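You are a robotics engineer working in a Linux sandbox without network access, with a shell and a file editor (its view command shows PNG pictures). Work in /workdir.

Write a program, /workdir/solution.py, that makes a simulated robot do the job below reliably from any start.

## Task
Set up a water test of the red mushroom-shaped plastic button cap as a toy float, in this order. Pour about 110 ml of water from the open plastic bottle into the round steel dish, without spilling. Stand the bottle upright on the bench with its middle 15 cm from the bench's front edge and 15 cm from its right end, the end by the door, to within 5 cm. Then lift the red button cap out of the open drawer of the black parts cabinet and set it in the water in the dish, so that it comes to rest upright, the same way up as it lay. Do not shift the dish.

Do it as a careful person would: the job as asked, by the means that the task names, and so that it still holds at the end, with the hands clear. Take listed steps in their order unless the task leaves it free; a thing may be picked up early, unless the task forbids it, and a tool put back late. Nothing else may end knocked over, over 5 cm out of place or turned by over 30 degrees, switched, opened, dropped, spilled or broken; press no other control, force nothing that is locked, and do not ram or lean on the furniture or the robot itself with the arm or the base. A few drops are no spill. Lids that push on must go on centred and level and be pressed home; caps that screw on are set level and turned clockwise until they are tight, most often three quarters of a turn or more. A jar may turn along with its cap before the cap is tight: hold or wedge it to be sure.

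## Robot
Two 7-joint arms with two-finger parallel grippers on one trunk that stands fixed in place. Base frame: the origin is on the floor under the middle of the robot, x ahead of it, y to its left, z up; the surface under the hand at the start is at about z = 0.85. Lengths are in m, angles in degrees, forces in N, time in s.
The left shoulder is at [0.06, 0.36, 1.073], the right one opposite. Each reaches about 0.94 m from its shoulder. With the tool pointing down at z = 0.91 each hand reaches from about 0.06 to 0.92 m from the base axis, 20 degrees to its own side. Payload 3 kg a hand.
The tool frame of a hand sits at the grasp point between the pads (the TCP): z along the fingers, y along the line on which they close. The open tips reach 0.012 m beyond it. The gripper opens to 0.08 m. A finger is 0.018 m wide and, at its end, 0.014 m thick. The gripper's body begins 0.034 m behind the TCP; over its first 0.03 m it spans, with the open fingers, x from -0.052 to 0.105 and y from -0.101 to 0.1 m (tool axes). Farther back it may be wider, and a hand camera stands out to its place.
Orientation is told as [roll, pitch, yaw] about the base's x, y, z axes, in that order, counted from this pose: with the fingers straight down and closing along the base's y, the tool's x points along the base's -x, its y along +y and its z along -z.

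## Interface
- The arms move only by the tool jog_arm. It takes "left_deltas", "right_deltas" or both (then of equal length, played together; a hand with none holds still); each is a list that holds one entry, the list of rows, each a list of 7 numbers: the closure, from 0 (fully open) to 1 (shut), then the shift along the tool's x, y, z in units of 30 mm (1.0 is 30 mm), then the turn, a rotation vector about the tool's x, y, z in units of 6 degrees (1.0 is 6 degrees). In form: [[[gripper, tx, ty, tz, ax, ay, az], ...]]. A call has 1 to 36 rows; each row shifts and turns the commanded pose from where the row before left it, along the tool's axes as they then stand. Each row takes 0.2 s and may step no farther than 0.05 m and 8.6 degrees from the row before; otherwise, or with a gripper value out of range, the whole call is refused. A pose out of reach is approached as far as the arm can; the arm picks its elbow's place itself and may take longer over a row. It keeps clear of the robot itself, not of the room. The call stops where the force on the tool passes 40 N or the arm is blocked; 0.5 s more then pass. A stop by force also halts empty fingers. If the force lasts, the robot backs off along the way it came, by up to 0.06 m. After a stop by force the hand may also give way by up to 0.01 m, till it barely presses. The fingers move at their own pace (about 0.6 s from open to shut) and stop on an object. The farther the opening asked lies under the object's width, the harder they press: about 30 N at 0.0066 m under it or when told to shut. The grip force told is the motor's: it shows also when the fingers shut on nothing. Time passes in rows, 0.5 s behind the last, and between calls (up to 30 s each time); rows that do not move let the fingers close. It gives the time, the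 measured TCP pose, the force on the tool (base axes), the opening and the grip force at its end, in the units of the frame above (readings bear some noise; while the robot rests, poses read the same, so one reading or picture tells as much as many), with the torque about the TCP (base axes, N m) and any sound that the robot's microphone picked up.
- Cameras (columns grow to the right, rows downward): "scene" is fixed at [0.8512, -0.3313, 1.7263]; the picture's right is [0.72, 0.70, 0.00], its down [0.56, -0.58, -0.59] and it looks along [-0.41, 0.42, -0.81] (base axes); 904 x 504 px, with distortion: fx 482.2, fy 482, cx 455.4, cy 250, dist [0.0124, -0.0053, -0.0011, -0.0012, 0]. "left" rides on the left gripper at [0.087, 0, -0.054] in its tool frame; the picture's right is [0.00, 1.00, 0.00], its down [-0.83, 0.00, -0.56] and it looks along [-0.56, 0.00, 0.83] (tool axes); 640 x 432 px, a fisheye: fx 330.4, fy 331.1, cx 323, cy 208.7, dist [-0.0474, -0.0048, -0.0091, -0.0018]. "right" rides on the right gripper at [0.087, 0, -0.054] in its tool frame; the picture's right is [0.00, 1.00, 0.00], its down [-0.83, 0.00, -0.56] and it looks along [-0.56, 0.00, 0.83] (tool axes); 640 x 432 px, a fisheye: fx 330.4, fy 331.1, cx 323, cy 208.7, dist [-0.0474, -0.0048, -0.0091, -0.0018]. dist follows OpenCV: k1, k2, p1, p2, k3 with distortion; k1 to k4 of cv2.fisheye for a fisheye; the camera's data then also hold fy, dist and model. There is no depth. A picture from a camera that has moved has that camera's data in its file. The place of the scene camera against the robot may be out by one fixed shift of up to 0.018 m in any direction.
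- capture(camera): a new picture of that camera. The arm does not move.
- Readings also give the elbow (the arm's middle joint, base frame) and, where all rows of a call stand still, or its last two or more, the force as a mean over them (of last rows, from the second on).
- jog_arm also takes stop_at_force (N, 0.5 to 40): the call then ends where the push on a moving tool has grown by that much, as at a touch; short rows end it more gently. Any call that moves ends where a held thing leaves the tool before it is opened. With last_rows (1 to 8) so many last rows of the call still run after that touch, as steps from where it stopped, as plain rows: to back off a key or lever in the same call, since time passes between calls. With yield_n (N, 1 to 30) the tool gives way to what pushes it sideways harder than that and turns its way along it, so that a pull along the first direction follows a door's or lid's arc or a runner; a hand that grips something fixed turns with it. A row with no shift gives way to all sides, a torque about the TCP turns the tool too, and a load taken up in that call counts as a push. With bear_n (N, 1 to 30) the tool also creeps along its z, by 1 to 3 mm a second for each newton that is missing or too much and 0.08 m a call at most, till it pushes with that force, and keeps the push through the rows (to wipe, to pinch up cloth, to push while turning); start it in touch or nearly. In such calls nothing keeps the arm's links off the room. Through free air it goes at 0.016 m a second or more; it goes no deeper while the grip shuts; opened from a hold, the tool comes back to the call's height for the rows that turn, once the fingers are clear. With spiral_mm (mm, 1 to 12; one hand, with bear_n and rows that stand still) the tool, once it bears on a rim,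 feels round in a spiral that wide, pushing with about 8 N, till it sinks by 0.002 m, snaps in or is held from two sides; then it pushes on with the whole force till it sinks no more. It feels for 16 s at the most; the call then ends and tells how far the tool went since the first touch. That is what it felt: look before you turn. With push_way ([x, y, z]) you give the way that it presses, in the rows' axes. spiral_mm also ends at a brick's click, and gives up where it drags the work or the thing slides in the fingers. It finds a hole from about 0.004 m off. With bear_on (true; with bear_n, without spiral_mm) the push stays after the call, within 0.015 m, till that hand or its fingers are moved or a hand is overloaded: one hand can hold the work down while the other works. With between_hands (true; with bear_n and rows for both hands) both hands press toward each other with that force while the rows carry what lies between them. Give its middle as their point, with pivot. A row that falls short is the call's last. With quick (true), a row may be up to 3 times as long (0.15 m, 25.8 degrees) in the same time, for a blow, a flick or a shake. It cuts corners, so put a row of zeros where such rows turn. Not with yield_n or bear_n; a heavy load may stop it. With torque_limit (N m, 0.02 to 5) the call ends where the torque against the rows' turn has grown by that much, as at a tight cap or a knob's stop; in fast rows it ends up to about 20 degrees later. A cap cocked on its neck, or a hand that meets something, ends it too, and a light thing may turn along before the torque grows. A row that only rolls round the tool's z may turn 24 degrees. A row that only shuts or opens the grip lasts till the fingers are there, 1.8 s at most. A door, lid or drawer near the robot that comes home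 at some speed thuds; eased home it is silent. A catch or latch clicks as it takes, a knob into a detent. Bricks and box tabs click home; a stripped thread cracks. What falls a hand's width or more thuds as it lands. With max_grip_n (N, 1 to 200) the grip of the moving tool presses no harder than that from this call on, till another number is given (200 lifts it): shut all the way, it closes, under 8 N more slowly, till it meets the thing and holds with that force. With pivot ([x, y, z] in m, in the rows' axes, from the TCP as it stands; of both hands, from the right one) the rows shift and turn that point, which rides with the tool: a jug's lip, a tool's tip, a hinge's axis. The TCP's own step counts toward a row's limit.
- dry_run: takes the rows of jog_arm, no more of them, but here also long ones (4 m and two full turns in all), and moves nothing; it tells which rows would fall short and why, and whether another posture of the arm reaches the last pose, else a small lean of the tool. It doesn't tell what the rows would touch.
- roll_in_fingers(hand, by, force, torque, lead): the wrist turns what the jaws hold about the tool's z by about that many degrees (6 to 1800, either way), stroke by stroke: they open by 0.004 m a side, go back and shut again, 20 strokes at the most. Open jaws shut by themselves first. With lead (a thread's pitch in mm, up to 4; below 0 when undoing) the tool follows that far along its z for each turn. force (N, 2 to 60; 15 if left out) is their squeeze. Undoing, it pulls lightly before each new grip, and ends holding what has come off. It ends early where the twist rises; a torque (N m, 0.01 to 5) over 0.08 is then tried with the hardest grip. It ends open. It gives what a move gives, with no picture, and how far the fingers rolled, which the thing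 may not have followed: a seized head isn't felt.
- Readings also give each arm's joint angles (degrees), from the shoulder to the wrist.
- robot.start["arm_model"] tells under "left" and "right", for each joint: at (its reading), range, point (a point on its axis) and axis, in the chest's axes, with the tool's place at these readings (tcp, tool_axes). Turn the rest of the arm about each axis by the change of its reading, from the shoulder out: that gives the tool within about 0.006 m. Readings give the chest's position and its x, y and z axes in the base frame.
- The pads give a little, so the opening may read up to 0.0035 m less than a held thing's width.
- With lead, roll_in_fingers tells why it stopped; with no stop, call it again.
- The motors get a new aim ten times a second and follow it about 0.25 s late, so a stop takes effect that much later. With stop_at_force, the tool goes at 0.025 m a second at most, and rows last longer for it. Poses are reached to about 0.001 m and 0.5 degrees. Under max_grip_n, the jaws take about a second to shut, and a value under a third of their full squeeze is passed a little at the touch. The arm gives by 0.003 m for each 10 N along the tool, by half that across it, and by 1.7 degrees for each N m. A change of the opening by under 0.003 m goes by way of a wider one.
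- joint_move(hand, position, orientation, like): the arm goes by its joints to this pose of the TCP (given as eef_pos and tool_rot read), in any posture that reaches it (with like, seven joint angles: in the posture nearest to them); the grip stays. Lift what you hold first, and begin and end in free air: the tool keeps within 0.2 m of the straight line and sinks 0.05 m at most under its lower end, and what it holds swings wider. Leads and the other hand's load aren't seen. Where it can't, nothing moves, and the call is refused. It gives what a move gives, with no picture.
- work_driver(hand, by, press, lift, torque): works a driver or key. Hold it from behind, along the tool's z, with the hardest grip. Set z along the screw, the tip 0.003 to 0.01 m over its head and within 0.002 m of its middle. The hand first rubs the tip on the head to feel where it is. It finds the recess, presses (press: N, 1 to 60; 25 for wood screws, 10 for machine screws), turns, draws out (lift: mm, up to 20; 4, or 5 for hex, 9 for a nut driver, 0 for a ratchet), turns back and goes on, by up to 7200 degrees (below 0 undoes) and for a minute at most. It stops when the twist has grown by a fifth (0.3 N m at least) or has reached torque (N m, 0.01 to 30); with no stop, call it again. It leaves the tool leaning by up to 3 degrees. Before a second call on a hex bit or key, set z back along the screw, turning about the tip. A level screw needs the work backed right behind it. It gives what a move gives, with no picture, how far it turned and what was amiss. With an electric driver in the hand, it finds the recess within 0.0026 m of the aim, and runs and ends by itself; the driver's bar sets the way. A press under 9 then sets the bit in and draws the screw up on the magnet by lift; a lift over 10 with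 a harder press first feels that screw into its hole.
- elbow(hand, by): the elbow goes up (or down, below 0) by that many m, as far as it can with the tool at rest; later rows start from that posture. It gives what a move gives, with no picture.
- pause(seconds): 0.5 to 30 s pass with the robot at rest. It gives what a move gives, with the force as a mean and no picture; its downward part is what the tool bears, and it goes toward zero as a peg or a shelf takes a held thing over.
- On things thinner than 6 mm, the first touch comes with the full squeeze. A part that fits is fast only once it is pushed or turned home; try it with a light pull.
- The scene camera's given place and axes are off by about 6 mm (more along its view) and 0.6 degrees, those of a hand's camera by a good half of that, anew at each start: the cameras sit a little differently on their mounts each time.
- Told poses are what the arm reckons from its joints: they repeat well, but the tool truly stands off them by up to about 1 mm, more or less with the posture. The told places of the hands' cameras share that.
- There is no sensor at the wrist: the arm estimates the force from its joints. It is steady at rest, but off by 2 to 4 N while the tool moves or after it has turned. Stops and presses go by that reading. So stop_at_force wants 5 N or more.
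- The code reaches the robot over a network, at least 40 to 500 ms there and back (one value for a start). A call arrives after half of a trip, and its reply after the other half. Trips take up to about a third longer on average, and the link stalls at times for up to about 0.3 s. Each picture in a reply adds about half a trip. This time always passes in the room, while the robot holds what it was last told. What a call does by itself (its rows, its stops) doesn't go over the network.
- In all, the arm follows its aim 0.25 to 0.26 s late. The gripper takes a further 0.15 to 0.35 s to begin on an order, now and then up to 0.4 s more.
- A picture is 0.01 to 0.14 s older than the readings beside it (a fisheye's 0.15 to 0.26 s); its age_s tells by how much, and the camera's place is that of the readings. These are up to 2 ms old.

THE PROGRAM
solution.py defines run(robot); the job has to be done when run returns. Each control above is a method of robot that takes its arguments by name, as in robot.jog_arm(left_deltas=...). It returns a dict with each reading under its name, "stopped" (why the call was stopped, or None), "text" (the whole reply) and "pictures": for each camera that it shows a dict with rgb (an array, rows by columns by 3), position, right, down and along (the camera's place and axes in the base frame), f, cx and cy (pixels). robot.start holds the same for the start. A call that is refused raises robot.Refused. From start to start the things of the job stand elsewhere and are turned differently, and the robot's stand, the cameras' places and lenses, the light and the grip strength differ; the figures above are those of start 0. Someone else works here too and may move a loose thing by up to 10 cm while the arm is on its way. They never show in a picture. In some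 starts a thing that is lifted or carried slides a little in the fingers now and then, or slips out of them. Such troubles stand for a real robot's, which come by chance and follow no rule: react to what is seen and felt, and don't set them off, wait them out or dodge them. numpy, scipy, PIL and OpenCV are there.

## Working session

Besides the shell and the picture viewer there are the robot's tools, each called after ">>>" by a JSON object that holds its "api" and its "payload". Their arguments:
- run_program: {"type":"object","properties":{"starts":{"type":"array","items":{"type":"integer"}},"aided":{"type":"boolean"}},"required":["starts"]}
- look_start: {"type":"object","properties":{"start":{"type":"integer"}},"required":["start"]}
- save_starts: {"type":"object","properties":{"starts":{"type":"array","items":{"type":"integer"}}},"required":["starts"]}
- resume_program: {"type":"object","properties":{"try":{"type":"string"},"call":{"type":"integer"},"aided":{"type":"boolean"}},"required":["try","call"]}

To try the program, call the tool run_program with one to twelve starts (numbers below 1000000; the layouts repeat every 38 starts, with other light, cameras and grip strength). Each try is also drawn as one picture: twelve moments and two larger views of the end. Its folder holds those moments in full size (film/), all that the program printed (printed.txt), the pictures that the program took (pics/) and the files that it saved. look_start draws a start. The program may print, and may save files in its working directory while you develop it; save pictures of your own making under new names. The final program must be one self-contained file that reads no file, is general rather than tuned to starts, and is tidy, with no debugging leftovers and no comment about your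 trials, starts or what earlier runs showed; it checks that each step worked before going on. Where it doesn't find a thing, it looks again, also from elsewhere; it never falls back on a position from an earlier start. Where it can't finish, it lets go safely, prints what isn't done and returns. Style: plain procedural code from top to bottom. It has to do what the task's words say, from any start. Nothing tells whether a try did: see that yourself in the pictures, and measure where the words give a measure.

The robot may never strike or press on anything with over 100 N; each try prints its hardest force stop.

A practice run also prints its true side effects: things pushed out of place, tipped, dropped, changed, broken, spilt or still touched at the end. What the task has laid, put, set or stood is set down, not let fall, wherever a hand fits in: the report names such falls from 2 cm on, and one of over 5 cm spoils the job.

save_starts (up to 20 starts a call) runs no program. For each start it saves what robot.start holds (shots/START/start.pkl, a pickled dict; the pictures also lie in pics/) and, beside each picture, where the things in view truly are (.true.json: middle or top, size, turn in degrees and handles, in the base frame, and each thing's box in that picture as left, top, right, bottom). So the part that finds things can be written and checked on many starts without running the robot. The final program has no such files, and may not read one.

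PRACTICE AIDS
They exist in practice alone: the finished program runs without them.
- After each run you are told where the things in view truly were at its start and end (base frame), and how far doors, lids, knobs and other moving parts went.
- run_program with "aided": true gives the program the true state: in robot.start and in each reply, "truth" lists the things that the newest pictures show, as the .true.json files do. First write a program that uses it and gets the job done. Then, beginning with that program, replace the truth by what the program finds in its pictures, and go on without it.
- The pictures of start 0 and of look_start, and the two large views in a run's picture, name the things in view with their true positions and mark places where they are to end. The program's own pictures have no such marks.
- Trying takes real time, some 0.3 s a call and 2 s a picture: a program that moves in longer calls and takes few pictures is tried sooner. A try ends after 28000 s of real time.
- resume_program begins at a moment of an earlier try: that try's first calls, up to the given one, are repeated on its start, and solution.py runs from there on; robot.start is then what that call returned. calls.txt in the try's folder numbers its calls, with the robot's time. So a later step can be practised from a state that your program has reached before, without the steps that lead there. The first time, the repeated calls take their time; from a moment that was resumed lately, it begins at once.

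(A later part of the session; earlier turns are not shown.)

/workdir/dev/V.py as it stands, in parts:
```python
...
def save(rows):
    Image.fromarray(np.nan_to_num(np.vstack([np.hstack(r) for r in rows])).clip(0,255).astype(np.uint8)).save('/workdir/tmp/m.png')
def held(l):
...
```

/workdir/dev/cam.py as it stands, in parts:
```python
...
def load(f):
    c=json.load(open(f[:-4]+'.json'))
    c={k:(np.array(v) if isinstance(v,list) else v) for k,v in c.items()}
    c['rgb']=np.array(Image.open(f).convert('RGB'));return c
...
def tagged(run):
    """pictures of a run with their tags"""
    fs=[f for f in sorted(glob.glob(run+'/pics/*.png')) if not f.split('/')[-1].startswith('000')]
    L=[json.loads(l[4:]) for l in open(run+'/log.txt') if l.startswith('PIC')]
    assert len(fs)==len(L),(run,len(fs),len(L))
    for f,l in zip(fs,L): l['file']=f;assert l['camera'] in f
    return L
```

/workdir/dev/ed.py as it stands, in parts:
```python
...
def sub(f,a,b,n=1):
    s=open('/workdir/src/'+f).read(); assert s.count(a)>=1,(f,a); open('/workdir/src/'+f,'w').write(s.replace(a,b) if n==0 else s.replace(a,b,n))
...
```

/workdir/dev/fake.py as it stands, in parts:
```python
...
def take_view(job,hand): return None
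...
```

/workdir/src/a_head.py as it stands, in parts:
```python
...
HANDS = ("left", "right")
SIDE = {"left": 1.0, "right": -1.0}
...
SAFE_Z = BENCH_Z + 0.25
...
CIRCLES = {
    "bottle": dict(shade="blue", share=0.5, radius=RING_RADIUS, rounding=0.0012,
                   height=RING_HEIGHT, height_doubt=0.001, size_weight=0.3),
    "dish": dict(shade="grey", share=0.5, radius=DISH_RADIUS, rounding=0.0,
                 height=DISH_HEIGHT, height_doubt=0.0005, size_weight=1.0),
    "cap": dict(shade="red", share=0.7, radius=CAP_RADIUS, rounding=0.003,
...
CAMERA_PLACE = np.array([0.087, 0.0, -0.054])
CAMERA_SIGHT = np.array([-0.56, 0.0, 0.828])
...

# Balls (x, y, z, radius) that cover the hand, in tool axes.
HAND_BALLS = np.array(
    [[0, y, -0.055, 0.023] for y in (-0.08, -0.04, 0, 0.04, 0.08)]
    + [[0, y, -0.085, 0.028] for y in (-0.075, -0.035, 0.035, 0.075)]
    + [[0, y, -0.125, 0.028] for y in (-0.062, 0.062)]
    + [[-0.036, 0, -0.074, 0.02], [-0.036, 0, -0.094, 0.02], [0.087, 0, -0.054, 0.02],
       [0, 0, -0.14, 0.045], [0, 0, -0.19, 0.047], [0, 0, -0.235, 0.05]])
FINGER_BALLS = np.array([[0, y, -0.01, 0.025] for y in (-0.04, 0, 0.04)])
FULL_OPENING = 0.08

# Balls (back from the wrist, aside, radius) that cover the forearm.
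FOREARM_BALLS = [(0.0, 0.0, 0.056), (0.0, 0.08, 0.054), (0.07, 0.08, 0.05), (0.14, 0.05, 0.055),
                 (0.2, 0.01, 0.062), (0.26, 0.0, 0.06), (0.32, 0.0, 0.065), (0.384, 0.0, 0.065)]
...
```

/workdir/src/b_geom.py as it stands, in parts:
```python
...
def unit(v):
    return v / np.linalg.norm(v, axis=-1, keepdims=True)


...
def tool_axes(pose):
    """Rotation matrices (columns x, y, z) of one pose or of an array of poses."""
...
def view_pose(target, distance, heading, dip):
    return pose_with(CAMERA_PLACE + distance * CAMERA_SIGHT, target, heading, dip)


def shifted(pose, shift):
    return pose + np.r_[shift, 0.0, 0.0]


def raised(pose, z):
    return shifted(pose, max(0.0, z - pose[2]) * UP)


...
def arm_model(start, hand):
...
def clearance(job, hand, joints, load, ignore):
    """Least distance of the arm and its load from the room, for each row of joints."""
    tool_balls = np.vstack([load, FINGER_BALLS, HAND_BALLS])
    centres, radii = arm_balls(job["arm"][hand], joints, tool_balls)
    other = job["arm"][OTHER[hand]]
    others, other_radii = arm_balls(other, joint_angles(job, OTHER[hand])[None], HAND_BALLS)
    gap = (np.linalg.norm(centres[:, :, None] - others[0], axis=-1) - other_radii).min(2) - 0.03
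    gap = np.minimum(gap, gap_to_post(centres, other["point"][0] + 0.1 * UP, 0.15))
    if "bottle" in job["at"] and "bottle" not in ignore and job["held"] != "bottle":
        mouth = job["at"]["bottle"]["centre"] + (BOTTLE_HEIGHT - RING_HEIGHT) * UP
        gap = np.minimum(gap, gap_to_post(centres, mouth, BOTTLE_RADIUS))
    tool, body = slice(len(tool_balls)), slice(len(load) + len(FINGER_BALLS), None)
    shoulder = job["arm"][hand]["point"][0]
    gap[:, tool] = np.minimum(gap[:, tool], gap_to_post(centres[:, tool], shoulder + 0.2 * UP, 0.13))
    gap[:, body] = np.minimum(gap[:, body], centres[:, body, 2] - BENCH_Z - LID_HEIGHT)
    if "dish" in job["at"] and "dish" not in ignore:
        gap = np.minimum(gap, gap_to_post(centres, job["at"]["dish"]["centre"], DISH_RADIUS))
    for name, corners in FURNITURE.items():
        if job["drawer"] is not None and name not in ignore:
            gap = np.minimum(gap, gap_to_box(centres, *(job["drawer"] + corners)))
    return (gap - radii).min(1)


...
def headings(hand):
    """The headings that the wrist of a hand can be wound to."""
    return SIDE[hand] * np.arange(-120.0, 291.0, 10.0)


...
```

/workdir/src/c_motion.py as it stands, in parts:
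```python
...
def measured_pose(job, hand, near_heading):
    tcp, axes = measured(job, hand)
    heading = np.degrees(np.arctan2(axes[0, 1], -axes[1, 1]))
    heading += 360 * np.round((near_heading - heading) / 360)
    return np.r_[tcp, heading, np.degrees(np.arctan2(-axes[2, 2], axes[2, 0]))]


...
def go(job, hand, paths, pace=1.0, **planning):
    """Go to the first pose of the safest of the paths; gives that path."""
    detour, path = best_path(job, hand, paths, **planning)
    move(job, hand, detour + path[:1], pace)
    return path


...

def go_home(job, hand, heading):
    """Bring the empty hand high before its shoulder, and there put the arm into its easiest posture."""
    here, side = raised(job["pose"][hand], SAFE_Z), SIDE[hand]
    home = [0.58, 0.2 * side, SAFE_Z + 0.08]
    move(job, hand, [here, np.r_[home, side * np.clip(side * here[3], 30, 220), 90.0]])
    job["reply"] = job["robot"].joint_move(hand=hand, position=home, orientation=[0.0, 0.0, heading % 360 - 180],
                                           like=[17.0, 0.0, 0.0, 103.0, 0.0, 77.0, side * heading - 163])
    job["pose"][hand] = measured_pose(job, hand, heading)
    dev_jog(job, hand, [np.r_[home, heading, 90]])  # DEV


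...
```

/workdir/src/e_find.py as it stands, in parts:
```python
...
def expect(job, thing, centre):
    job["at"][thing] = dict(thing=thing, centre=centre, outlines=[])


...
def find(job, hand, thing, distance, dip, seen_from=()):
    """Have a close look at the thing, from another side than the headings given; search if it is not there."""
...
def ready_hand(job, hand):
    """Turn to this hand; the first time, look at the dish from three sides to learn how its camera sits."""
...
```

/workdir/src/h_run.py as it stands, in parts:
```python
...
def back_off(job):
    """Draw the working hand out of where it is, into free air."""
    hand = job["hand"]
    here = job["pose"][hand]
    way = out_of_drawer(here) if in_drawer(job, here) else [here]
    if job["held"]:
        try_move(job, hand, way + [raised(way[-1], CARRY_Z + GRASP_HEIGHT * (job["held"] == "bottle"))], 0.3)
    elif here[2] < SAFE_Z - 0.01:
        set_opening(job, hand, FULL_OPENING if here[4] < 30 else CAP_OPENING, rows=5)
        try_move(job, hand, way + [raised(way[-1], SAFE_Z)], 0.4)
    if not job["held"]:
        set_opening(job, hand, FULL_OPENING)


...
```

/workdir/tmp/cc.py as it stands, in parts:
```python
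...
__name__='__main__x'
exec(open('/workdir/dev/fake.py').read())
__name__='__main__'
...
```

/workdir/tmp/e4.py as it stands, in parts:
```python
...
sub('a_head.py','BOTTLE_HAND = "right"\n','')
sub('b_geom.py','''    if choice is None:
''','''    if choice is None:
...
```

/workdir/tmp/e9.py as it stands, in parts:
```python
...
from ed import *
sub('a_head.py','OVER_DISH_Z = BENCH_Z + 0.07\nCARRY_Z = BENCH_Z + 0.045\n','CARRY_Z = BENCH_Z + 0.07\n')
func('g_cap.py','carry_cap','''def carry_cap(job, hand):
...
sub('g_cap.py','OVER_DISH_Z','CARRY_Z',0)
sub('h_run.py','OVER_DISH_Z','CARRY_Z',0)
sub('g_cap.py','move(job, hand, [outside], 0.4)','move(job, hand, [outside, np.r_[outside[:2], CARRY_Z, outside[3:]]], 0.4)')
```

```bash
cd /workdir && for s in 64 67; do ./lg runs/017_start$s | grep -B4 -A34 "SETBACK the cap sl" | grep -v spot | cut -c1-220; done; ./lg runs/017_start41 | grep -B4 "SETBACK the cap sl"; ./lg runs/017_start64 | grep -B16 -A12 "SETBACK the bottle sl" | cut -c1-160; grep -l "fifth-lowest-row far-right" shots/*/pics/*.true.json | head -2
```

```text
 jog l 321.6 7 [0.869 0.022 0.948 -0.164 50.2 ] err [0.4 1.1 0.2 -0.2 0.2] q [25 57 -3 62 -28 27 -135] F [-0.2,-0.7,1.5] o 0.0368 22.4 
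 jog l 325.7 16 [0.749 0.021 0.92 -0.207 49.9 ] err [-0.1 -0.3 -0.4 -0.2 -0.1] q [41 40 -18 97 -39 12 -114] F [1.2,-1.5,-0.4] o 0.0368 22.6 
 plan left 0.77 0 [0.525 -0.028 1.1 10. 55. ]
 jog l 328.8 19 [0.693 0.025 0.921 1.623 51.098] err [207.7 -17.1 1.1 -8.4 -3.9] q [48 33 -24 108 -45 10 -104] F [1.0,1.1,-1.8] o 0.0007 0.0 @ 7 (left hand): the held thing left the tool
SETBACK the cap slipped out of the fingers
 jog l 330.7 5 [0.694 0.025 0.92 1.773 50.7 ] err [1.5 0. -0.7 0.2 -0.4] q [49 33 -24 108 -46 10 -104] F [-1.8,-1.0,-1.0] o 0.0467 0.2 
 jog l 335.1 18 [0.693 0.024 1.101 1.638 51.4 ] err [0.4 -0.4 0.8 0. 0.3] q [41 16 -12 105 -33 30 -124] F [0.5,0.2,-0.6] o 0.0467 0.1 
 jog l 336.5 3 [0.693 0.024 1.101 1.638 51.4 ] err [-0.1 -0.1 -0.2 0. 0. ] q [41 16 -12 105 -33 30 -124] F [0.7,-0.1,-0.4] o 0.0798 0.0 
 jog l 339.7 12 [0.58 0.2 1.181 29.9 89.7 ] err [0.3 -0.1 0.6 -0.1 -0.3] q [32 -4 -14 107 -1 77 -132] F [1.1,-0.5,-0.3] o 0.0798 0.1 
 jog l 344.3 1 [0.58 0.2 1.18 180. 89.9 ] err [0.4 0.1 0.1 0. -0.1] q [26 -3 -9 106 0 77 17] F [-3.1,2.3,-0.5] o 0.0798 0.0 
 jog l 349.3 21 [0.299 0.7 1.2 209.799 90.1 ] err [-0.6 0.5 0.4 -0.2 0.1] q [-2 -37 -40 125 -22 85 -4] F [-4.1,1.8,-1.7] o 0.0798 0.1 
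 jog r 354.7 23 [0.58 -0.2 1.18 -209.5 90. ] err [-0.3 0.4 0.1 0. 0. ] q [9 -4 8 106 0 77 46] F [1.7,-3.7,6.1] o 0.0798 0.1 
 jog r 360.6 1 [0.58 -0.2 1.18 -0.1 90.2 ] err [0.1 0.1 -0.1 -0.1 0.2] q [14 -3 3 106 0 77 -163] F [0.1,-2.9,3.3] o 0.0798 0.0 
 jog r 362.5 3 [0.58 -0.2 1.18 -0.1 90.2 ] err [0. 0. 0.1 0. 0. ] q [14 -3 3 106 0 77 -163] F [0.7,-2.7,3.1] o 0.0469 0.2 
 plan right 1.0 0 [0.616 0.025 1.036 -0. 45. ]
 jog r 365.8 10 [0.616 0.025 1.036 0.3 44.7 ] err [-0. 0.1 -0. 0.3 -0.3] q [34 14 2 115 -67 27 -89] F [0.0,-2.8,2.2] o 0.0469 0.0 
PIC31 r look<find {b: [-1,1,0],d: [-1,0,-1],c: [-61,-15,-1]}
 look cap [0.7533 0.0396 0.861 ] off 0.0632 mount [0.5 -0.1 6.8 0.7 -0.1 0.2]
 plan right 0.25 0 [0.753 0.04 0.861 -10. 90. ]
 jog r 371.1 10 [0.753 0.039 0.95 -10.4 90.3 ] err [-0.4 -0.9 0. -0.4 0.3] q [24 65 16 35 -15 81 -136] F [0.3,-3.4,2.9] o 0.0469 0.0 
PIC32 r look<take_from_bench {b: [-1,1,0],d: [-1,0,-1],c: [-1,0,-1]}
 look cap [0.7529 0.04 0.8617] off 0.001 mount [1. -0.2 6.9 0.7 -0.2 0.1]
 jog r 373.8 3 [0.753 0.039 0.95 -10.4 90.2 ] err [0.2 0.3 0.4 0. -0.1] q [24 64 16 35 -15 81 -136] F [0.6,-3.5,2.1] o 0.0529 0.0 
 jog r 377.8 10 [0.754 0.039 0.875 -9.9 90.2 ] err [0.7 -0.7 -0.6 0.1 0.2] q [23 67 16 42 -15 73 -136] F [-0.1,0.7,-0.8] o 0.0529 0.0 
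 jog r 383.3 15 [0.754 0.04 0.879 -9.9 89.9 ] err [0.1 0.3 3.2 0. -0.3] q [23 66 16 43 -15 72 -136] F [-1.0,-0.8,4.3] o 0.026 4.1 
 jog r 385.5 3 [0.753 0.039 0.875 -9.902 89.7 ] err [-0.5 -0.3 -3.6 -0. -0.2] q [23 67 16 43 -16 72 -136] F [0.7,-1.5,0.8] o 0.0529 0.1 
 jog r 386.9 3 [0.754 0.04 0.867 -9.9 89.7 ] err [1.2 0.3 2.4 0.1 -0.3] q [23 68 16 42 -16 71 -136] F [-0.3,1.8,2.0] o 0.0529 0.1 
 jog r 388.2 2 [0.754 0.041 0.866 -10.1 89.5 ] err [1.3 0.6 1.5 -0.1 -0.5] q [23 68 16 43 -16 71 -135] F [1.5,-2.1,4.1] o 0.0529 0.0 
SETBACK the hand met something on its way to the cap
 jog r 390.2 5 [0.754 0.041 0.867 -9.999 89.8 ] err [-0.3 0.3 0.2 0.1 0.3] q [23 68 16 42 -16 71 -136] F [1.2,-2.0,4.4] o 0.0469 0.1 
 jog r 393.6 23 [0.752 0.039 0.972 -10. 90. ] err [-2.2 -1.4 -128.5 0.1 0.5] q [26 67 15 27 -14 87 -137] F [0.1,0.0,-1.7] o 0.0469 0.1 [right hand out of reach,approached as far as the arm can: row 13 (row 13: the arm is
 jog r 395.0 3 [0.752 0.039 0.971 -10. 90. ] err [0. 0. -0.1 0. 0. ] q [26 67 15 28 -14 86 -137] F [0.4,-0.2,-1.0] o 0.0798 0.0 
 jog r 396.4 18 [0.752 0.038 0.982 -9.999 89.9 ] err [171.7 238.2 -197.7 20. -0.1] q [28 64 6 31 -5 85 -139] F [-0.1,-0.1,-0.3] o 0.0798 0.0 [right hand out of reach,approached as far as the arm can: row 2 (row 2: the ar
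SETBACK the right arm was stopped (the arm fell short)
 jog r 398.5 5 [0.752 0.039 0.982 -10.1 89.7 ] err [-0.2 0.5 -0.5 -0.1 -0.2] q [28 64 6 31 -6 85 -139] F [0.0,0.8,-1.4] o 0.0467 0.0 
 jog r 240.0 8 [0.88 -0.029 0.913 0.236 49.9 ] err [0.2 0.8 0.1 0.1 0.1] q [28 62 -9 58 -21 25 -138] F [0.8,-1.3,5.3] o 0.0367 23.4 
PIC25 r take_from_drawer<take_cap {b: [2,0,0],d: [2,0,-1],c: [2,-1,-4,2]}
 jog r 242.3 7 [0.873 -0.029 0.943 0.243 49.999] err [-0.2 0.1 -1.9 0.2 -0. ] q [28 58 -8 62 -22 26 -138] F [0.3,-1.3,-2.3] o 0.0367 23.1 
 jog r 246.4 15 [0.754 -0.028 0.921 -0.2 50.3 ] err [0.4 1.2 1.4 -0.2 0.3] q [43 40 -22 98 -31 10 -120] F [1.2,-0.9,1.9] o 0.0065 0.0 @ 15 (right hand): the held thing left the tool
SETBACK the cap slipped out of the fingers
 jog r 248.7 5 [0.754 -0.028 0.922 -0.3 50.3 ] err [0. -0.1 0.1 -0.1 0. ] q [44 40 -22 98 -31 10 -120] F [0.8,-2.5,0.8] o 0.0473 0.1 
 jog r 253.0 18 [0.754 -0.029 1.099 -0.236 50.3 ] err [0. -0.6 -0.9 -0. -0. ] q [38 24 -13 94 -26 28 -132] F [0.9,-0.2,1.1] o 0.0473 0.1 
 jog r 254.2 3 [0.754 -0.029 1.099 -0.236 50.3 ] err [0. 0. 0.2 0. 0. ] q [38 24 -13 94 -26 28 -132] F [0.8,-0.5,-0.9] o 0.08 0.2 
 jog r 257.5 13 [0.58 -0.2 1.18 -29.901 89.8 ] err [0.1 -0.1 0.4 0.1 -0.2] q [30 -4 -13 106 -1 77 -132] F [2.8,2.6,-1.6] o 0.08 0.0 
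 jog r 259.1 1 [0.58 -0.2 1.18 0.001 89.8 ] err [0.1 -0.1 0.3 0. -0.2] q [31 -4 -13 107 -1 77 -162] F [1.8,0.4,-1.2] o 0.08 0.1 
 jog r 260.3 3 [0.58 -0.2 1.18 -0.2 89.9 ] err [0.1 0.1 0. -0.2 0.1] q [31 -4 -13 106 -1 77 -162] F [1.1,0.8,-1.5] o 0.0581 0.0 
 plan right 1.0 0 [0.678 -0.015 1.036 -10. 45. ]
 jog r 263.4 10 [0.677 -0.014 1.036 -9.771 45. ] err [-1.6 0.5 -0.5 0.2 -0. ] q [44 19 -13 108 -57 29 -93] F [1.4,-0.8,0.2] o 0.0471 0.1 
PIC26 r look<find {b: [2,0,0],d: [2,0,-1],c: [9,-7,-1]}
 look cap [0.7466 -0.0212 0.861 ] off 0.0099 mount [2. -1.3 5. 0.1 0.1 0.2]
 plan right 0.99 0 [0.747 -0.021 0.861 -10. 90. ]
 jog r 267.0 10 [0.747 -0.021 0.95 -10. 90.2 ] err [0.1 0.2 -0.5 0. 0.2] q [21 48 8 63 -7 69 -141] F [-0.3,0.3,0.7] o 0.0471 0.1 
PIC27 r look<take_from_bench {b: [2,0,0],d: [2,0,-1],c: [2,0,-1]}
 look cap [0.7465 -0.0213 0.8614] off 0.0004 mount [1.9 -1.3 5. 0.1 0.1 0.2]
 jog r 269.2 3 [0.747 -0.021 0.95 -10.1 90.1 ] err [-0.1 -0.2 0.1 -0.1 -0.1] q [21 48 8 64 -7 69 -141] F [-0.3,0.4,0.0] o 0.053 0.1 
 jog r 273.0 10 [0.747 -0.021 0.876 -10.1 90.1 ] err [0.3 0.2 0.5 -0.1 0.1] q [22 53 6 66 -6 61 -141] F [0.2,-0.4,0.0] o 0.053 0.1 
 jog r 279.9 15 [0.747 -0.021 0.878 -10. 90. ] err [0.1 0.2 1.3 0.1 -0.1] q [22 53 6 66 -6 61 -141] F [-0.2,0.4,2.7] o 0.0302 3.3 
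 jog r 281.6 3 [0.747 -0.021 0.876 -10. 90. ] err [0. 0. -1.7 0. 0. ] q [22 53 6 66 -6 61 -141] F [1.1,2.0,-0.6] o 0.053 0.1 
 jog r 283.0 3 [0.747 -0.021 0.872 -9.899 89.4 ] err [0.8 0.4 7.2 0.1 -0.6] q [22 53 6 67 -6 60 -141] F [0.8,-0.4,2.1] o 0.053 0.1 @ 3 (right hand): FORCE
 jog r 284.1 2 [0.748 -0.021 0.87 -9.799 89.2 ] err [1.2 -0.1 4.7 0.2 -0.8] q [22 53 6 67 -6 60 -141] F [1.4,0.5,5.7] o 0.053 0.0 
SETBACK the hand met something on its way to the cap
 jog r 285.7 5 [0.748 -0.021 0.87 -9.999 89.3 ] err [0. 0.5 -0.1 -0.2 0.1] q [22 54 6 67 -6 60 -141] F [0.0,0.1,8.0] o 0.0471 0.1 
 jog r 291.1 23 [0.75 -0.022 1.094 -9.898 90.3 ] err [2.5 -1. -5.6 -0.1 1.1] q [24 57 7 27 -6 97 -143] F [-0.6,-0.6,-3.6] o 0.0471 0.1 
 jog r 292.6 3 [0.75 -0.022 1.094 -9.9 90.5 ] err [0.1 0. -0.8 -0. 0.2] q [24 54 7 32 -5 95 -143] F [0.1,0.1,-1.0] o 0.08 0.1 
 jog r 293.6 12 [0.75 -0.023 1.098 -9.901 90.4 ] err [170. 177.3 -82.5 20.1 0.4] q [24 56 5 28 -4 96 -143] F [-0.1,0.7,-2.4] o 0.08 0.2 [right hand out of reach,approached as far as the arm can: row 2 (row 2: the arm is 
SETBACK the right arm was stopped (the arm fell short)
 jog r 294.9 3 [0.749 -0.023 1.097 -9.899 90.6 ] err [-1. -0.6 -0.2 0. 0.2] q [24 55 4 30 -3 96 -143] F [1.0,-0.4,-2.4] o 0.08 0.0 
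 jog r 298.0 12 [0.581 -0.2 1.179 -30.099 89.8 ] err [0.9 -0.3 -0.6 -0.1 -0.2] q [20 -4 -2 107 0 76 -133] F [0.4,0.4,-2.2] o 0.08 0.1 
 jog r 299.6 1 [0.58 -0.2 1.18 0.101 89.7 ] err [-0.3 0.2 -0.2 0.1 -0.3] q [20 -4 -3 107 0 77 -163] F [0.0,0.6,-1.7] o 0.08 0.0 
 jog r 300.8 3 [0.58 -0.2 1.18 -0.001 89.8 ] err [0. -0.4 0.1 -0.1 0.1] q [20 -4 -3 107 0 77 -163] F [0.7,0.2,-0.9] o 0.0547 0.1 
 jog l 224.7 8 [0.826 0.02 0.917 0.371 49.9 ] err [-0.2 -0.1 0.1 0.1 0. ] q [28 51 -5 76 -38 20 -122] F [1.8,-1.2,-0.9] o 0.0365 27.0 
PIC25 l take_from_drawer<take_cap {b: [0,0,0],d: [0,-1,-1],c: [-1,0,3,2]}
 jog l 226.8 7 [0.82 0.02 0.95 -0.142 49.899] err [0.5 0.1 -0.2 -0.1 -0.1] q [27 46 -4 79 -38 22 -124] F [1.7,-1.1,-1.6] o 0.0365 26.7 
 jog l 230.3 16 [0.699 0.019 0.944 -0.193 50. ] err [-0.6 -0.6 23.7 -0.2 -0. ] q [41 30 -16 107 -51 13 -103] F [0.0,-0.7,-0.2] o 0.0 20.2 @ 15 (left hand): the held thing left the tool
SETBACK the cap slipped out of the fingers
PIC10 r look<take_bottle {b: [-1,1,-2],d: [-2,0,-1],c: [1,4,0]}
 spot bottle 0.6 ((1.0),([0.7298,0.0093,0.9927]))
 spot bottle 0.84 ((1.0),([0.7304,0.0086,0.9924]))
 look bottle [0.7305 0.007 0.9906] off 0.0027 mount [0.1 1.3 5. 1. -0. 0.1]
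 jog r 72.4 8 [0.728 0.009 0.931 -49.986 10.099] err [-0.1 -0.3 0.8 0. 0.1] q [45 59 -1 65 -78 87 -56] F [-1.1,-1.4,-1.6] o 0.08 0.1 
 jog r 74.9 8 [0.728 0.009 0.931 -49.915 9.598] err [-0.2 0.4 -0.6 0.1 -0.5] q [45 60 -2 65 -79 87 -56] F [-0.6,-1.3,-1.4] o 0.0559 28.9 
 jog r 78.1 9 [0.729 0.008 1.001 -49.708 10.2 ] err [0.3 -1. 0.3 0.3 0.2] q [45 52 -2 68 -78 87 -60] F [-1.2,1.0,-4.9] o 0.0536 28.9 
 jog r 79.4 2 [0.729 0.008 1.001 -49.708 10.2 ] err [-0.1 0. 0. 0. 0.2] q [45 52 -2 68 -78 87 -60] F [-1.6,0.4,-3.8] o 0.0536 28.9 
PIC11 r see_held_bottle<measure_water {b: [1,2,-32,3],d: [-2,0,-1],c: [1,4,0]}
 spot bottle 0.05 None
 spot bottle 1.0 ((1.0),([0.7298,0.0104,1.0223]))
 ring [-1. 2.2 21.5] 0.3 10.3
WATER 219.0 0.47 0.37
 plan right 1.0 0 [0.501 -0.012 1.039 -50. 10.347]
 jog r 89.0 10 [0.579 0.054 1.039 -50.108 10.1 ] err [0.8 1.1 -0.5 -0.1 -0.2] q [53 37 5 87 -74 100 -52] F [0.9,-1.3,-2.7] o 0.0536 28.9 
 jog r 90.8 17 [0.577 0.056 1.037 -50.103 14.6 ] err [13.2 -13.1 17.6 -0.1 -35.7] q [52 36 6 87 -71 97 -53] F [-1.7,-0.9,0.4] o 0.0 20.4 @ 5 (right hand): the h
SETBACK the bottle slipped out of the fingers
 jog r 93.2 5 [0.577 0.056 1.037 -50. 14.6 ] err [0. 0.1 -0.2 0.1 0. ] q [52 36 6 87 -71 97 -53] F [-0.9,-1.3,0.0] o 0.0796 0.0 
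 jog r 95.9 9 [0.577 0.056 1.1 -50. 14.6 ] err [-0.3 -0.2 0.2 0.1 0. ] q [52 32 6 86 -72 99 -58] F [-0.6,-1.0,-1.9] o 0.0796 0.0 
 jog r 97.3 3 [0.577 0.056 1.1 -50. 14.6 ] err [0. 0. -0.3 0. 0. ] q [52 32 6 86 -72 99 -58] F [0.0,-1.8,-1.6] o 0.0796 0.0 
 jog r 101.7 18 [0.58 -0.2 1.18 -50.299 89.8 ] err [-0.2 0.1 0.5 -0.3 -0.2] q [22 -4 -5 107 0 77 -112] F [0.1,-2.3,-0.4] o 0.0796 0.0 
 jog r 104.6 1 [0.58 -0.2 1.18 -130. 90.2 ] err [0.2 0.3 -0. 0. 0.2] q [20 -4 -3 107 0 77 -33] F [-0.3,-4.4,1.2] o 0.0796 0.0 
 plan right 1.0 0 [0.551 0.102 1.093 -60. 50. ]
 jog r 109.1 17 [0.551 0.102 1.092 -60.294 49.7 ] err [-0.2 -0.1 -1.1 -0.3 -0.3] q [46 34 12 71 -42 96 -60] F [-0.3,-2.8,-0.5] o 0.0796 0.0 
PIC12 r look<find {b: [2,21,0],d: [-2,0,-1],c: [1,4,0]}
 spot bottle 0.98 ((0.98),([0.5732,0.0348,0.9906]))
 spot bottle 0.97 ((1.0),([0.5732,0.0348,0.9908]))
 look bottle [0.5732 0.0348 0.991 ] off 0.0223 mount [0.1 1.3 5. 1. -0. 0.1]
 plan right 0.88 0 [0.572 0.037 0.931 -60. 10. ]
shots/0/pics/000_left.true.json
shots/0/pics/000_right.true.json
```

View /workdir/runs/017_start64/film.png

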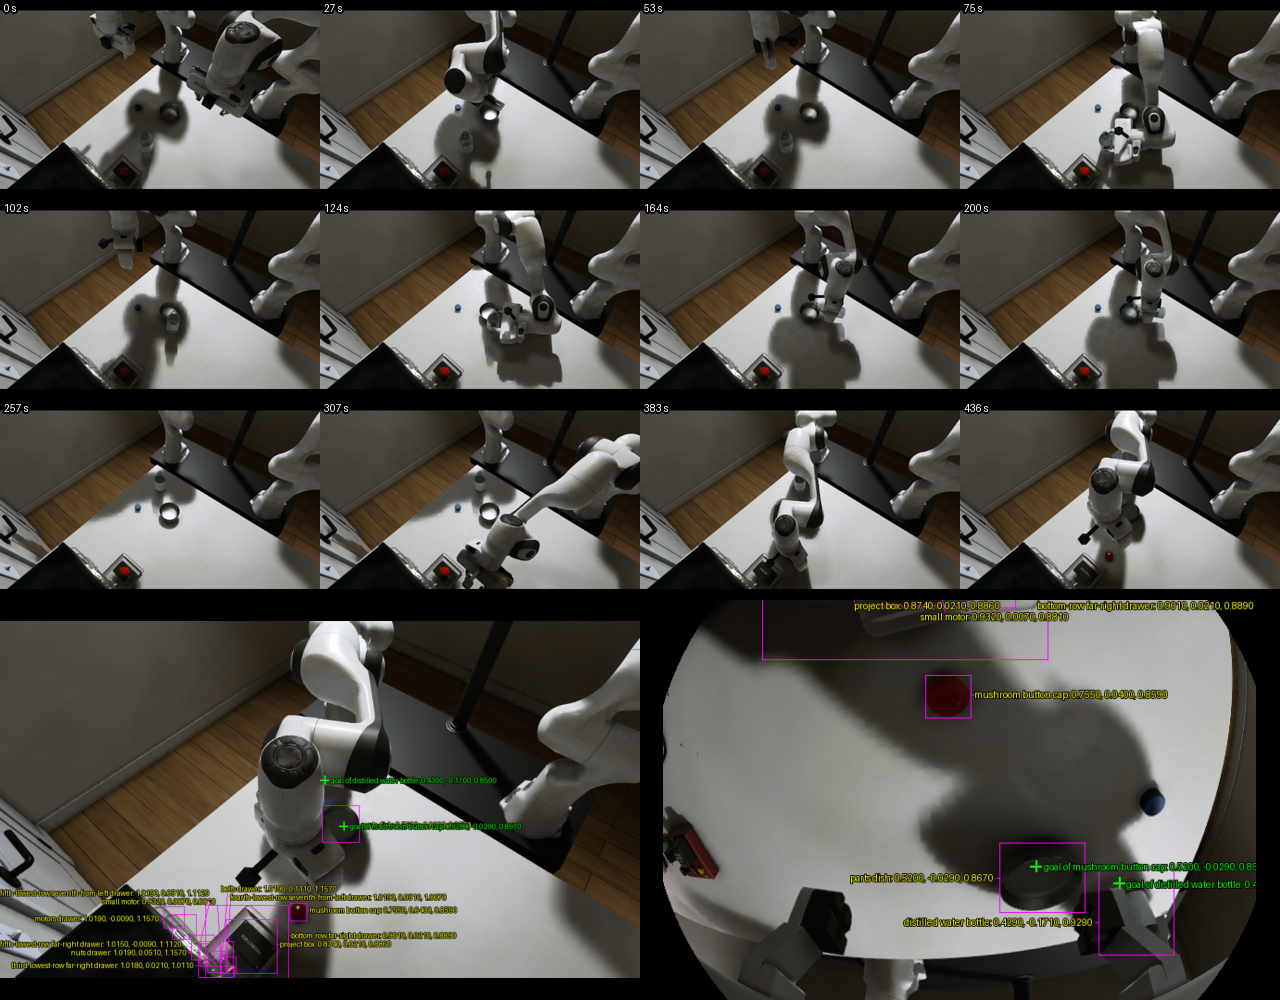

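```bash
cd /workdir && python3 -c "
import json
d=json.load(open('shots/0/pics/000_right.true.json'))
d=d if isinstance(d,list) else d.get('things',d)
for t in d:
  if 'fifth-lowest-row far-right' in t['name'] or 'bottom-row far-right' in t['name']: print(t)
"; python3 - <<'EOF'
import sys;sys.path.insert(0,'/workdir/dev')
from cam import *
ims=[]
for r in ['runs/012_start14','runs/014_start14','runs/016_start56','runs/017_start41']:
    L=tagged('/workdir/'+r)
    if r[-2:]!='14': L=L[-4:-1]
    for l in L:
        im=cv2.resize((255*(load(l['file'])['rgb']/255.)**0.6).astype(np.uint8),(320,216),interpolation=cv2.INTER_AREA)
        cv2.putText(im,r[5:8]+' '+l['file'].split('/')[-1][:5]+' '+l['tag'],(3,12),0,0.4,(255,255,0));ims.append(im)
while len(ims)%5: ims.append(0*ims[0])
Image.fromarray(np.vstack([np.hstack(ims[i:i+5]) for i in range(0,len(ims),5)])).save('/workdir/tmp/m.png')
EOF
cat tmp/x3.py
```

```text
{'name': 'fifth-lowest-row far-right drawer', 'centre': [1.015, -0.009, 1.112], 'handles': [[0.937, -0.009, 1.129]], 'moves': 'slides', 'axis': [-1.0, 0.0, 0.0], 'now': 0.004, 'shut_open': [0.0, 0.118], 'box': [419, 391, 466, 411]}


_START = {'arm_model': {'left': {'at': [19.63, 5.91, 4.76, 96.77, -0.4, 77.37, 24.43], 'range': [[-164.0, 164.0], [-99.0, 99.0], [-164.0, 164.0], [6.0, 174.0], [-164.0, 164.0], [-33.0, 179.0], [-209.0, 119.0]], 'point': [[0.06, 0.36, 0.0], [0.06, 0.36, 0.0], [0.0906, 0.3491, 0.3143], [0.1654, 0.3151, 0.3059], [0.5231, 0.1531, 0.3022], [0.5231, 0.1531, 0.3022], [0.6031, 0.1165, 0.1952]], 'axis': [[0.0, 0.0, -1.0], [0.336, 0.9419, 0.0], [-0.097, 0.0346, -0.9947], [0.4126, 0.9109, -0.0085], [-0.888, 0.4043, 0.2191], [0.414, 0.9103, -0.0018], [0.0011, 0.0015, 1.0]], 'slides': [False, False, False, False, False, False, False], 'tcp': [0.603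, 0.1163, 0.0952], 'tool_axes': [[-1.0, 0.0005, 0.0011], [0.0005, 1.0, -0.0015], [-0.0011, -0.0015, -1.0]]}, 'right': {'at': [-2.85, -12.31, -0.65, 114.44, -0.1, 77.85, -3.53], 'range': [[-164.0, 164.0], [-99.0, 99.0], [-164.0, 164.0], [6.0, 174.0], [-164.0, 164.0], [-33.0, 179.0], [-209.0, 119.0]], 'point': [[0.06, -0.36, 0.0], [0.06, -0.36, 0.0], [-0.0073, -0.3567, 0.3087], [0.0732, -0.3616, 0.3263], [0.4652, -0.3854, 0.3263], [0.4652, -0.3854, 0.3263], [0.5531, -0.3906, 0.2193]], 'axis': [[0.0, 0.0, 1.0], [0.0496, 0.9988, 0.0], [-0.2129, 0.0106, 0.977], [0.0607, 0.9982, 0.0024], [0.9759, -0.0588, -0.2102], [0.0603, 0.9982, 0.0008], [0.0002, 0.0007, -1.0]], 'slides': [False, False, False, False, False, False, False], 'tcp': [0.5531, -0.3906, 0.1193], 'tool_axes': [[-1.0, -0.0012, -0.0002], [-0.0012, 1.0, 0.0007], [0.0002, 0.0007, -1.0]]}}, 'chest position': [0.0001, 0.0001, 1.0729], 'chest axes': [[1.0, 0.0, 0.0], [0.0, 1.0, 0.0], [0.0, 0.0, 1.0]]}


def run(robot):
    job = dict(robot=robot, reply=robot.start, hand="left", held=None, drawer=np.array([.827, .021, .91]), surveys=1,
               at={}, places=[], calibrated=set(), missed={thing: [] for thing in CIRCLES}, cap_dip=50, corner=np.array([.23, -.32, .85]),
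               arm={hand: arm_model(_START, hand) for hand in HANDS},
               closure=dict(left=1.0, right=0.0), mount=dict.fromkeys(HANDS, np.zeros(6)))
    job["pose"] = {hand: measured_pose(job, hand, 0 if hand == "left" else -180) for hand in HANDS}
    expect(job, "bottle", np.array([.377, -.171, .991])); expect(job, "dish", np.array([.318, .057, .8847])); expect(job, "cap", np.array([.62, .15, .862]))
    job["calibrated"] = set(HANDS); job["mount"]["left"] = np.array([.0016, .0003, -.0099, .0017, .0035, 0]); job["holder"] = "left"
    move(job, "left", [np.array([.68, .03, .965, 0, 50])])
    for k in range(7):
        hand = job["holder"]
        move(job, hand, [np.r_[.6, .15, .95 + .01 * k, job["pose"][hand][3], 90 - 8 * k]], 0.6)
        release(job, hand, .047)
        expect(job, "cap", np.array([.6, .15, .862]))
        move(job, hand, [raised(job["pose"][hand], 1.1)])
        t = [t for t in robot.capture(camera=hand)["truth"] if t["name"] == "mushroom button cap"]
        print(t)
        if t and t[0]["tilt"] > 90:
            break
        print(attempt(job, take_cap), job["width"])
        if job["width"] < 0.03:
            break
    print(attempt(job, float_cap))Traceback (most recent call last):
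  File "<stdin>", line 5, in <module>
  File "/workdir/dev/cam.py", line 46, in tagged
    assert len(fs)==len(L),(run,len(fs),len(L))
           ^^^^^^^^^^^^^^^
AssertionError: ('/workdir/runs/012_start14', 8, 7)
```

View /workdir/tmp/m.png

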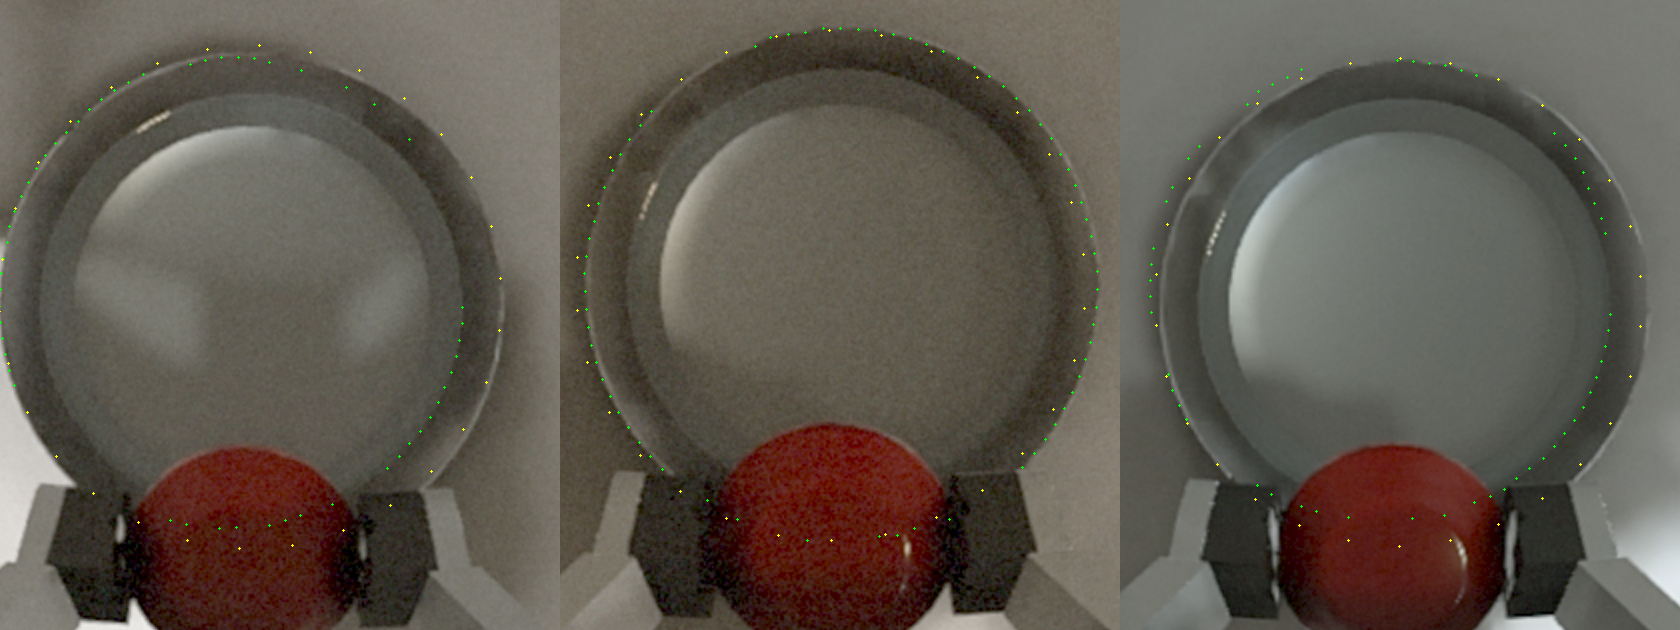

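```bash
cd /workdir && python3 - <<'EOF'
import sys,glob;sys.path.insert(0,'/workdir/dev')
from cam import *
ims=[]
for r in ['runs/012_start14','runs/014_start14','runs/016_start56','runs/017_start41']:
    L=[f for f in sorted(glob.glob(r+'/pics/*.png')) if 'scene' not in f]
    if r[-2:]!='14': L=L[-3:-1]
    for f in L:
        im=cv2.resize((255*(load(f)['rgb'][100:400,170:470]/255.)**0.6).astype(np.uint8),(220,220),interpolation=cv2.INTER_AREA)
        cv2.putText(im,r[5:8]+' '+f.split('/')[-1][:5],(3,12),0,0.4,(255,255,0));ims.append(im)
while len(ims)%7: ims.append(0*ims[0])
Image.fromarray(np.vstack([np.hstack(ims[i:i+7]) for i in range(0,len(ims),7)])).save('/workdir/tmp/m.png')
EOF
cat runs/014_start14/printed.txt | cut -c1-260
```

```text
[{'name': 'mushroom button cap', 'centre': [0.614, 0.151, 0.859], 'size': [0.038, 0.038, 0.019], 'yaw': -95.0, 'tilt': 0, 'foot_top_z': [0.85, 0.869]}]
Setback: the fingers missed the cap.
Setback: the fingers missed the cap.
True 0.0366
[{'name': 'mushroom button cap', 'centre': [0.651, 0.158, 0.859], 'size': [0.038, 0.038, 0.019], 'yaw': -99.0, 'tilt': 0, 'foot_top_z': [0.85, 0.869]}]
Setback: the fingers missed the cap.
Setback: the hand met something on its way to the cap.
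True 0.0366
[{'name': 'mushroom button cap', 'centre': [0.597, 0.287, 0.859], 'size': [0.038, 0.038, 0.019], 'yaw': 44.0, 'tilt': 180, 'foot_top_z': [0.85, 0.869]}]
Setback: the cap slipped out of the fingers.
True
```

View /workdir/tmp/m.png

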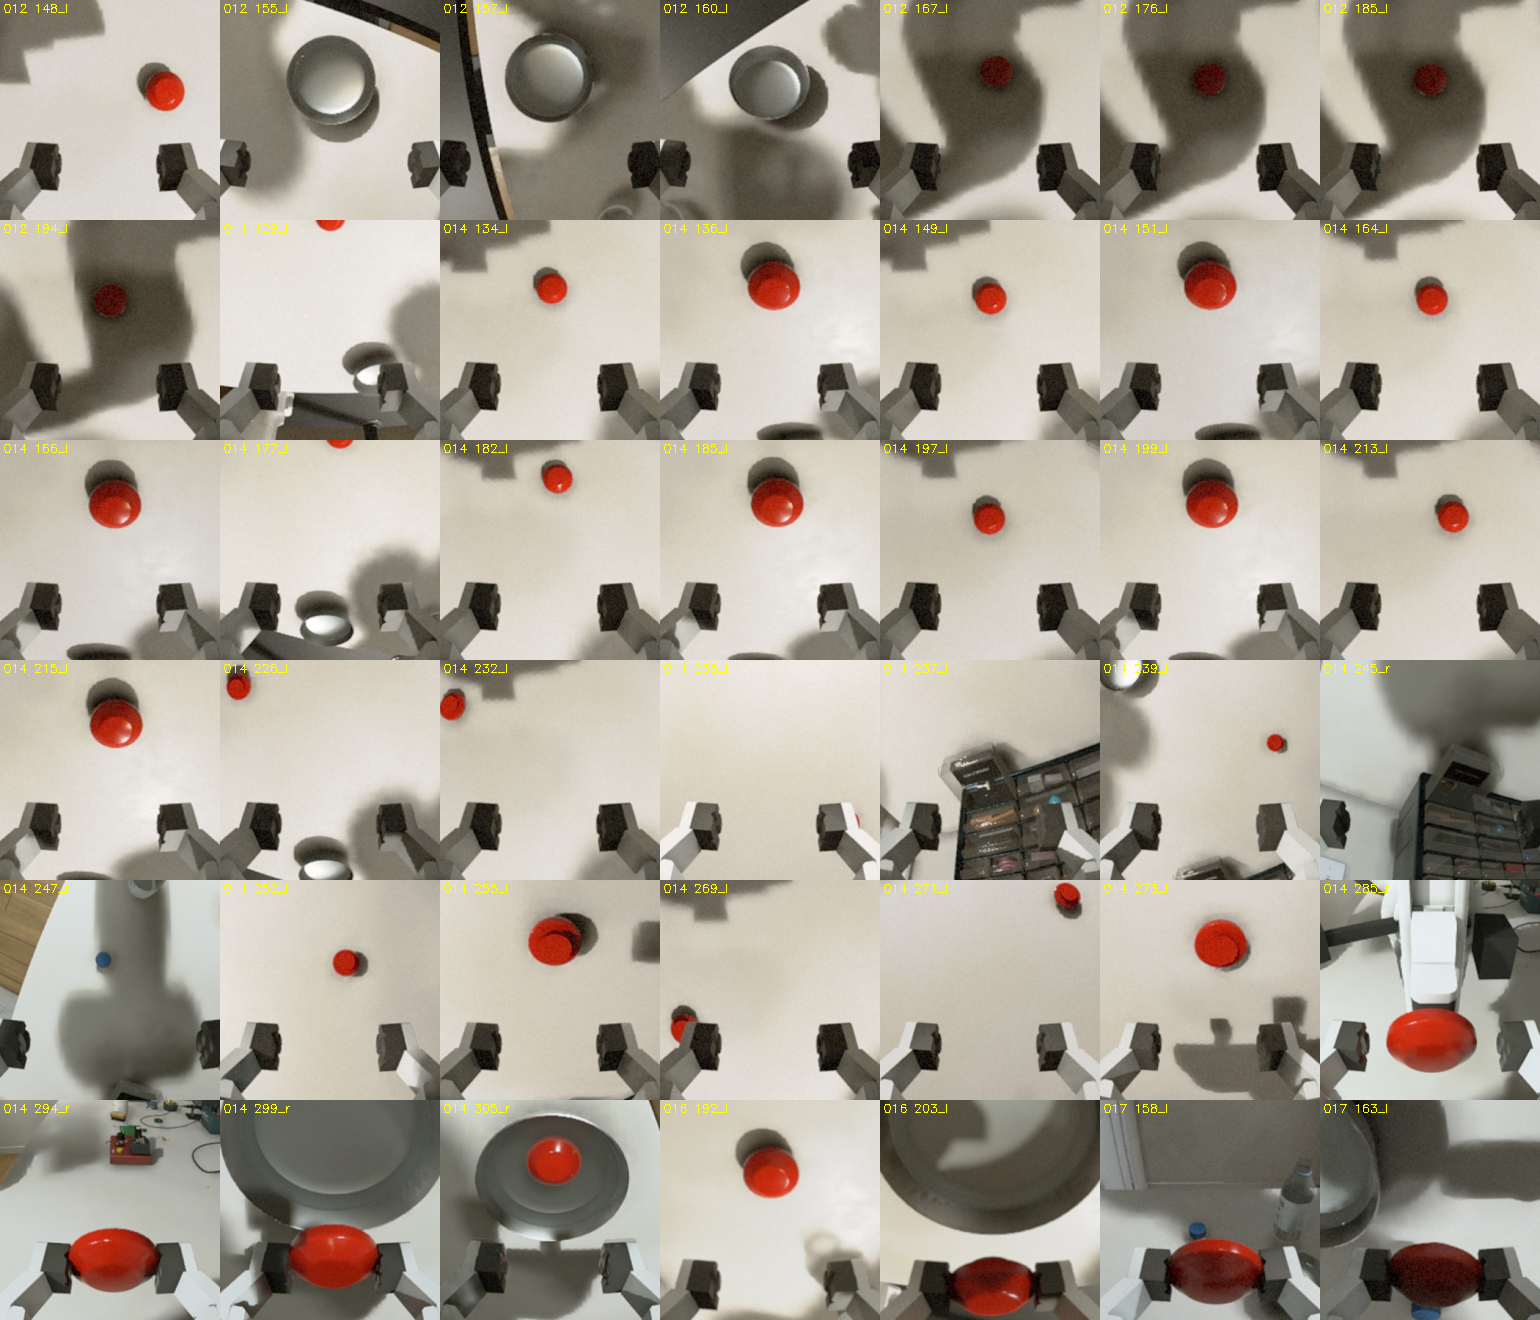

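```bash
cd /workdir && grep -n -E "^ *(9[0-9]|10[0-2])\b" runs/017_start67/calls.txt | cut -c1-110; grep -E "^ *(22[4-7])\b" runs/014_start14/calls.txt | cut -c1-110
cat > tmp/e10.py <<'EOF'
import sys; sys.path.insert(0,'dev')
from ed import *
sub('a_head.py','[0.087, 0, -0.054, 0.02],\n','[0.087, 0, -0.054, 0.02], [0.06, 0, -0.08, 0.015],\n')
sub('a_head.py','FINGER_BALLS = np.array([[0, y, -0.01, 0.025] for y in (-0.04, 0, 0.04)])\n','FINGER_BALLS = np.array([[0, 0.008, 0.003, 0.012], [0, 0.02, -0.02, 0.016]])\n')
sub('a_head.py','that cover the hand, in tool axes.','that cover the hand, and one finger from its pad outward, in tool axes.')
sub('b_geom.py','''    tool_balls = np.vstack([load, FINGER_BALLS, HAND_BALLS])
''','''    finger = FINGER_BALLS + [0, job["reply"][hand + "_opening"] / 2, 0, 0]
    tool_balls = np.vstack([load, finger, finger * [1, -1, 1, 1], HAND_BALLS])
''')
sub('b_geom.py','slice(len(load) + len(FINGER_BALLS), None)','slice(len(tool_balls) - len(HAND_BALLS), None)')
sub('c_motion.py','''def go_home(job, hand, heading):''','''def high_above(job, hand, pose):
    """The pose raised into free air, and drawn toward the shoulder as far as the arm's reach demands."""
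    pose = raised(pose, SAFE_Z)
    wrist = pose[:3] - WRIST_TO_TCP * tool_axes(pose)[:, 2] - job["arm"][hand]["point"][0]
    return shifted(pose, min(0.0, WRIST_REACH - np.linalg.norm(wrist)) * unit(wrist * [1, 1, 0]))


def go_home(job, hand, heading):''')
sub('c_motion.py','here, side = raised(job["pose"][hand], SAFE_Z), SIDE[hand]','here, side = high_above(job, hand, job["pose"][hand]), SIDE[hand]')
sub('h_run.py','[raised(way[-1], SAFE_Z)]','[high_above(job, hand, way[-1])]')
sub('a_head.py','FULL_OPENING = 0.08\n','FULL_OPENING = 0.08\nWRIST_TO_TCP = 0.207\nWRIST_REACH = 0.75\n')
EOF
python3 tmp/e10.py
head -3 tmp/x3.py > tmp/base.py; cat >> tmp/base.py <<'EOF'


def truth(robot, name, cams=("scene", "left", "right")):
    for c in cams:
        for t in robot.capture(camera=c)["truth"]:
            if t["name"] == name:
                return t


def resume_job(robot, hand, drawer, dish, cap, mounts, heading=0):
    drawer = np.array([*drawer, .91])
    job = dict(robot=robot, reply=robot.start, hand=hand, held=None, drawer=drawer, surveys=1, unfit=None,
               at={}, places=[], calibrated=set(mounts), missed={thing: [] for thing in CIRCLES}, cap_dip=50, corner=drawer - [.597, .341, .06],
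               arm={hand: arm_model(_START, hand) for hand in HANDS}, holder=hand,
               closure=dict(left=0.0, right=0.0), mount=dict.fromkeys(HANDS, np.zeros(6)))
    job["pose"] = {h: measured_pose(job, h, heading if h == hand else 180 * SIDE[h]) for h in HANDS}
    expect(job, "bottle", job["corner"] + [.15, .15, .141]); expect(job, "dish", np.array([*dish, .8847])); expect(job, "cap", np.array([*cap, .861]))
    return job
EOF
cat > tmp/side.py <<'EOF'


def side_views(job, hand):
    ready_hand(job, hand)
    go_home(job, hand, 180 * SIDE[hand])
    find(job, hand, "cap", 0.28, 45.0)
    sight = [[*(CAMERA_PLACE + d * CAMERA_SIGHT), 0.0] for d in (0.05, 0.1, 0.14, 0.18)]
    for dip, h in ((125, 180), (130, 180), (133, 180), (130, 130), (130, 240)):
        try:
            go(job, hand, [[view_pose(job["at"]["cap"]["centre"], 0.2, turn, dip)] for turn in headings(hand)], 0.6, load=sight, costs=np.abs(SIDE[hand] * headings(hand) - h) / 100)
            take_view(job, hand)
        except Setback as e:
            print(e)
EOF
cat tmp/base.py tmp/side.py > tmp/x4.py; cat >> tmp/x4.py <<'EOF'


def run(robot):
    if robot.start["clock"] < 300:
        side_views(resume_job(robot, "right", (.877, -.029), (.463, .019), (.745, -.021), {}), "right")
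    else:
        side_views(resume_job(robot, "left", (.827, .021), (.318, .057), (.597, .287), {}), "left")
EOF
./mk tmp/x4.py
```

```text
90:90 240.0 s jog_arm
91:91 240.2 s capture
92:92 242.3 s jog_arm
93:93 246.4 s jog_arm
94:94 248.7 s jog_arm
95:95 253.0 s jog_arm
96:96 254.2 s jog_arm
97:97 257.5 s jog_arm
98:98 259.1 s joint_move
99:99 260.3 s jog_arm
100:100 263.4 s jog_arm
101:101 263.5 s capture
102:102 267.0 s jog_arm
224 536.0 s jog_arm
225 539.4 s jog_arm
226 539.6 s capture
227 548.1 s jog_arm
1228 solution.py
```

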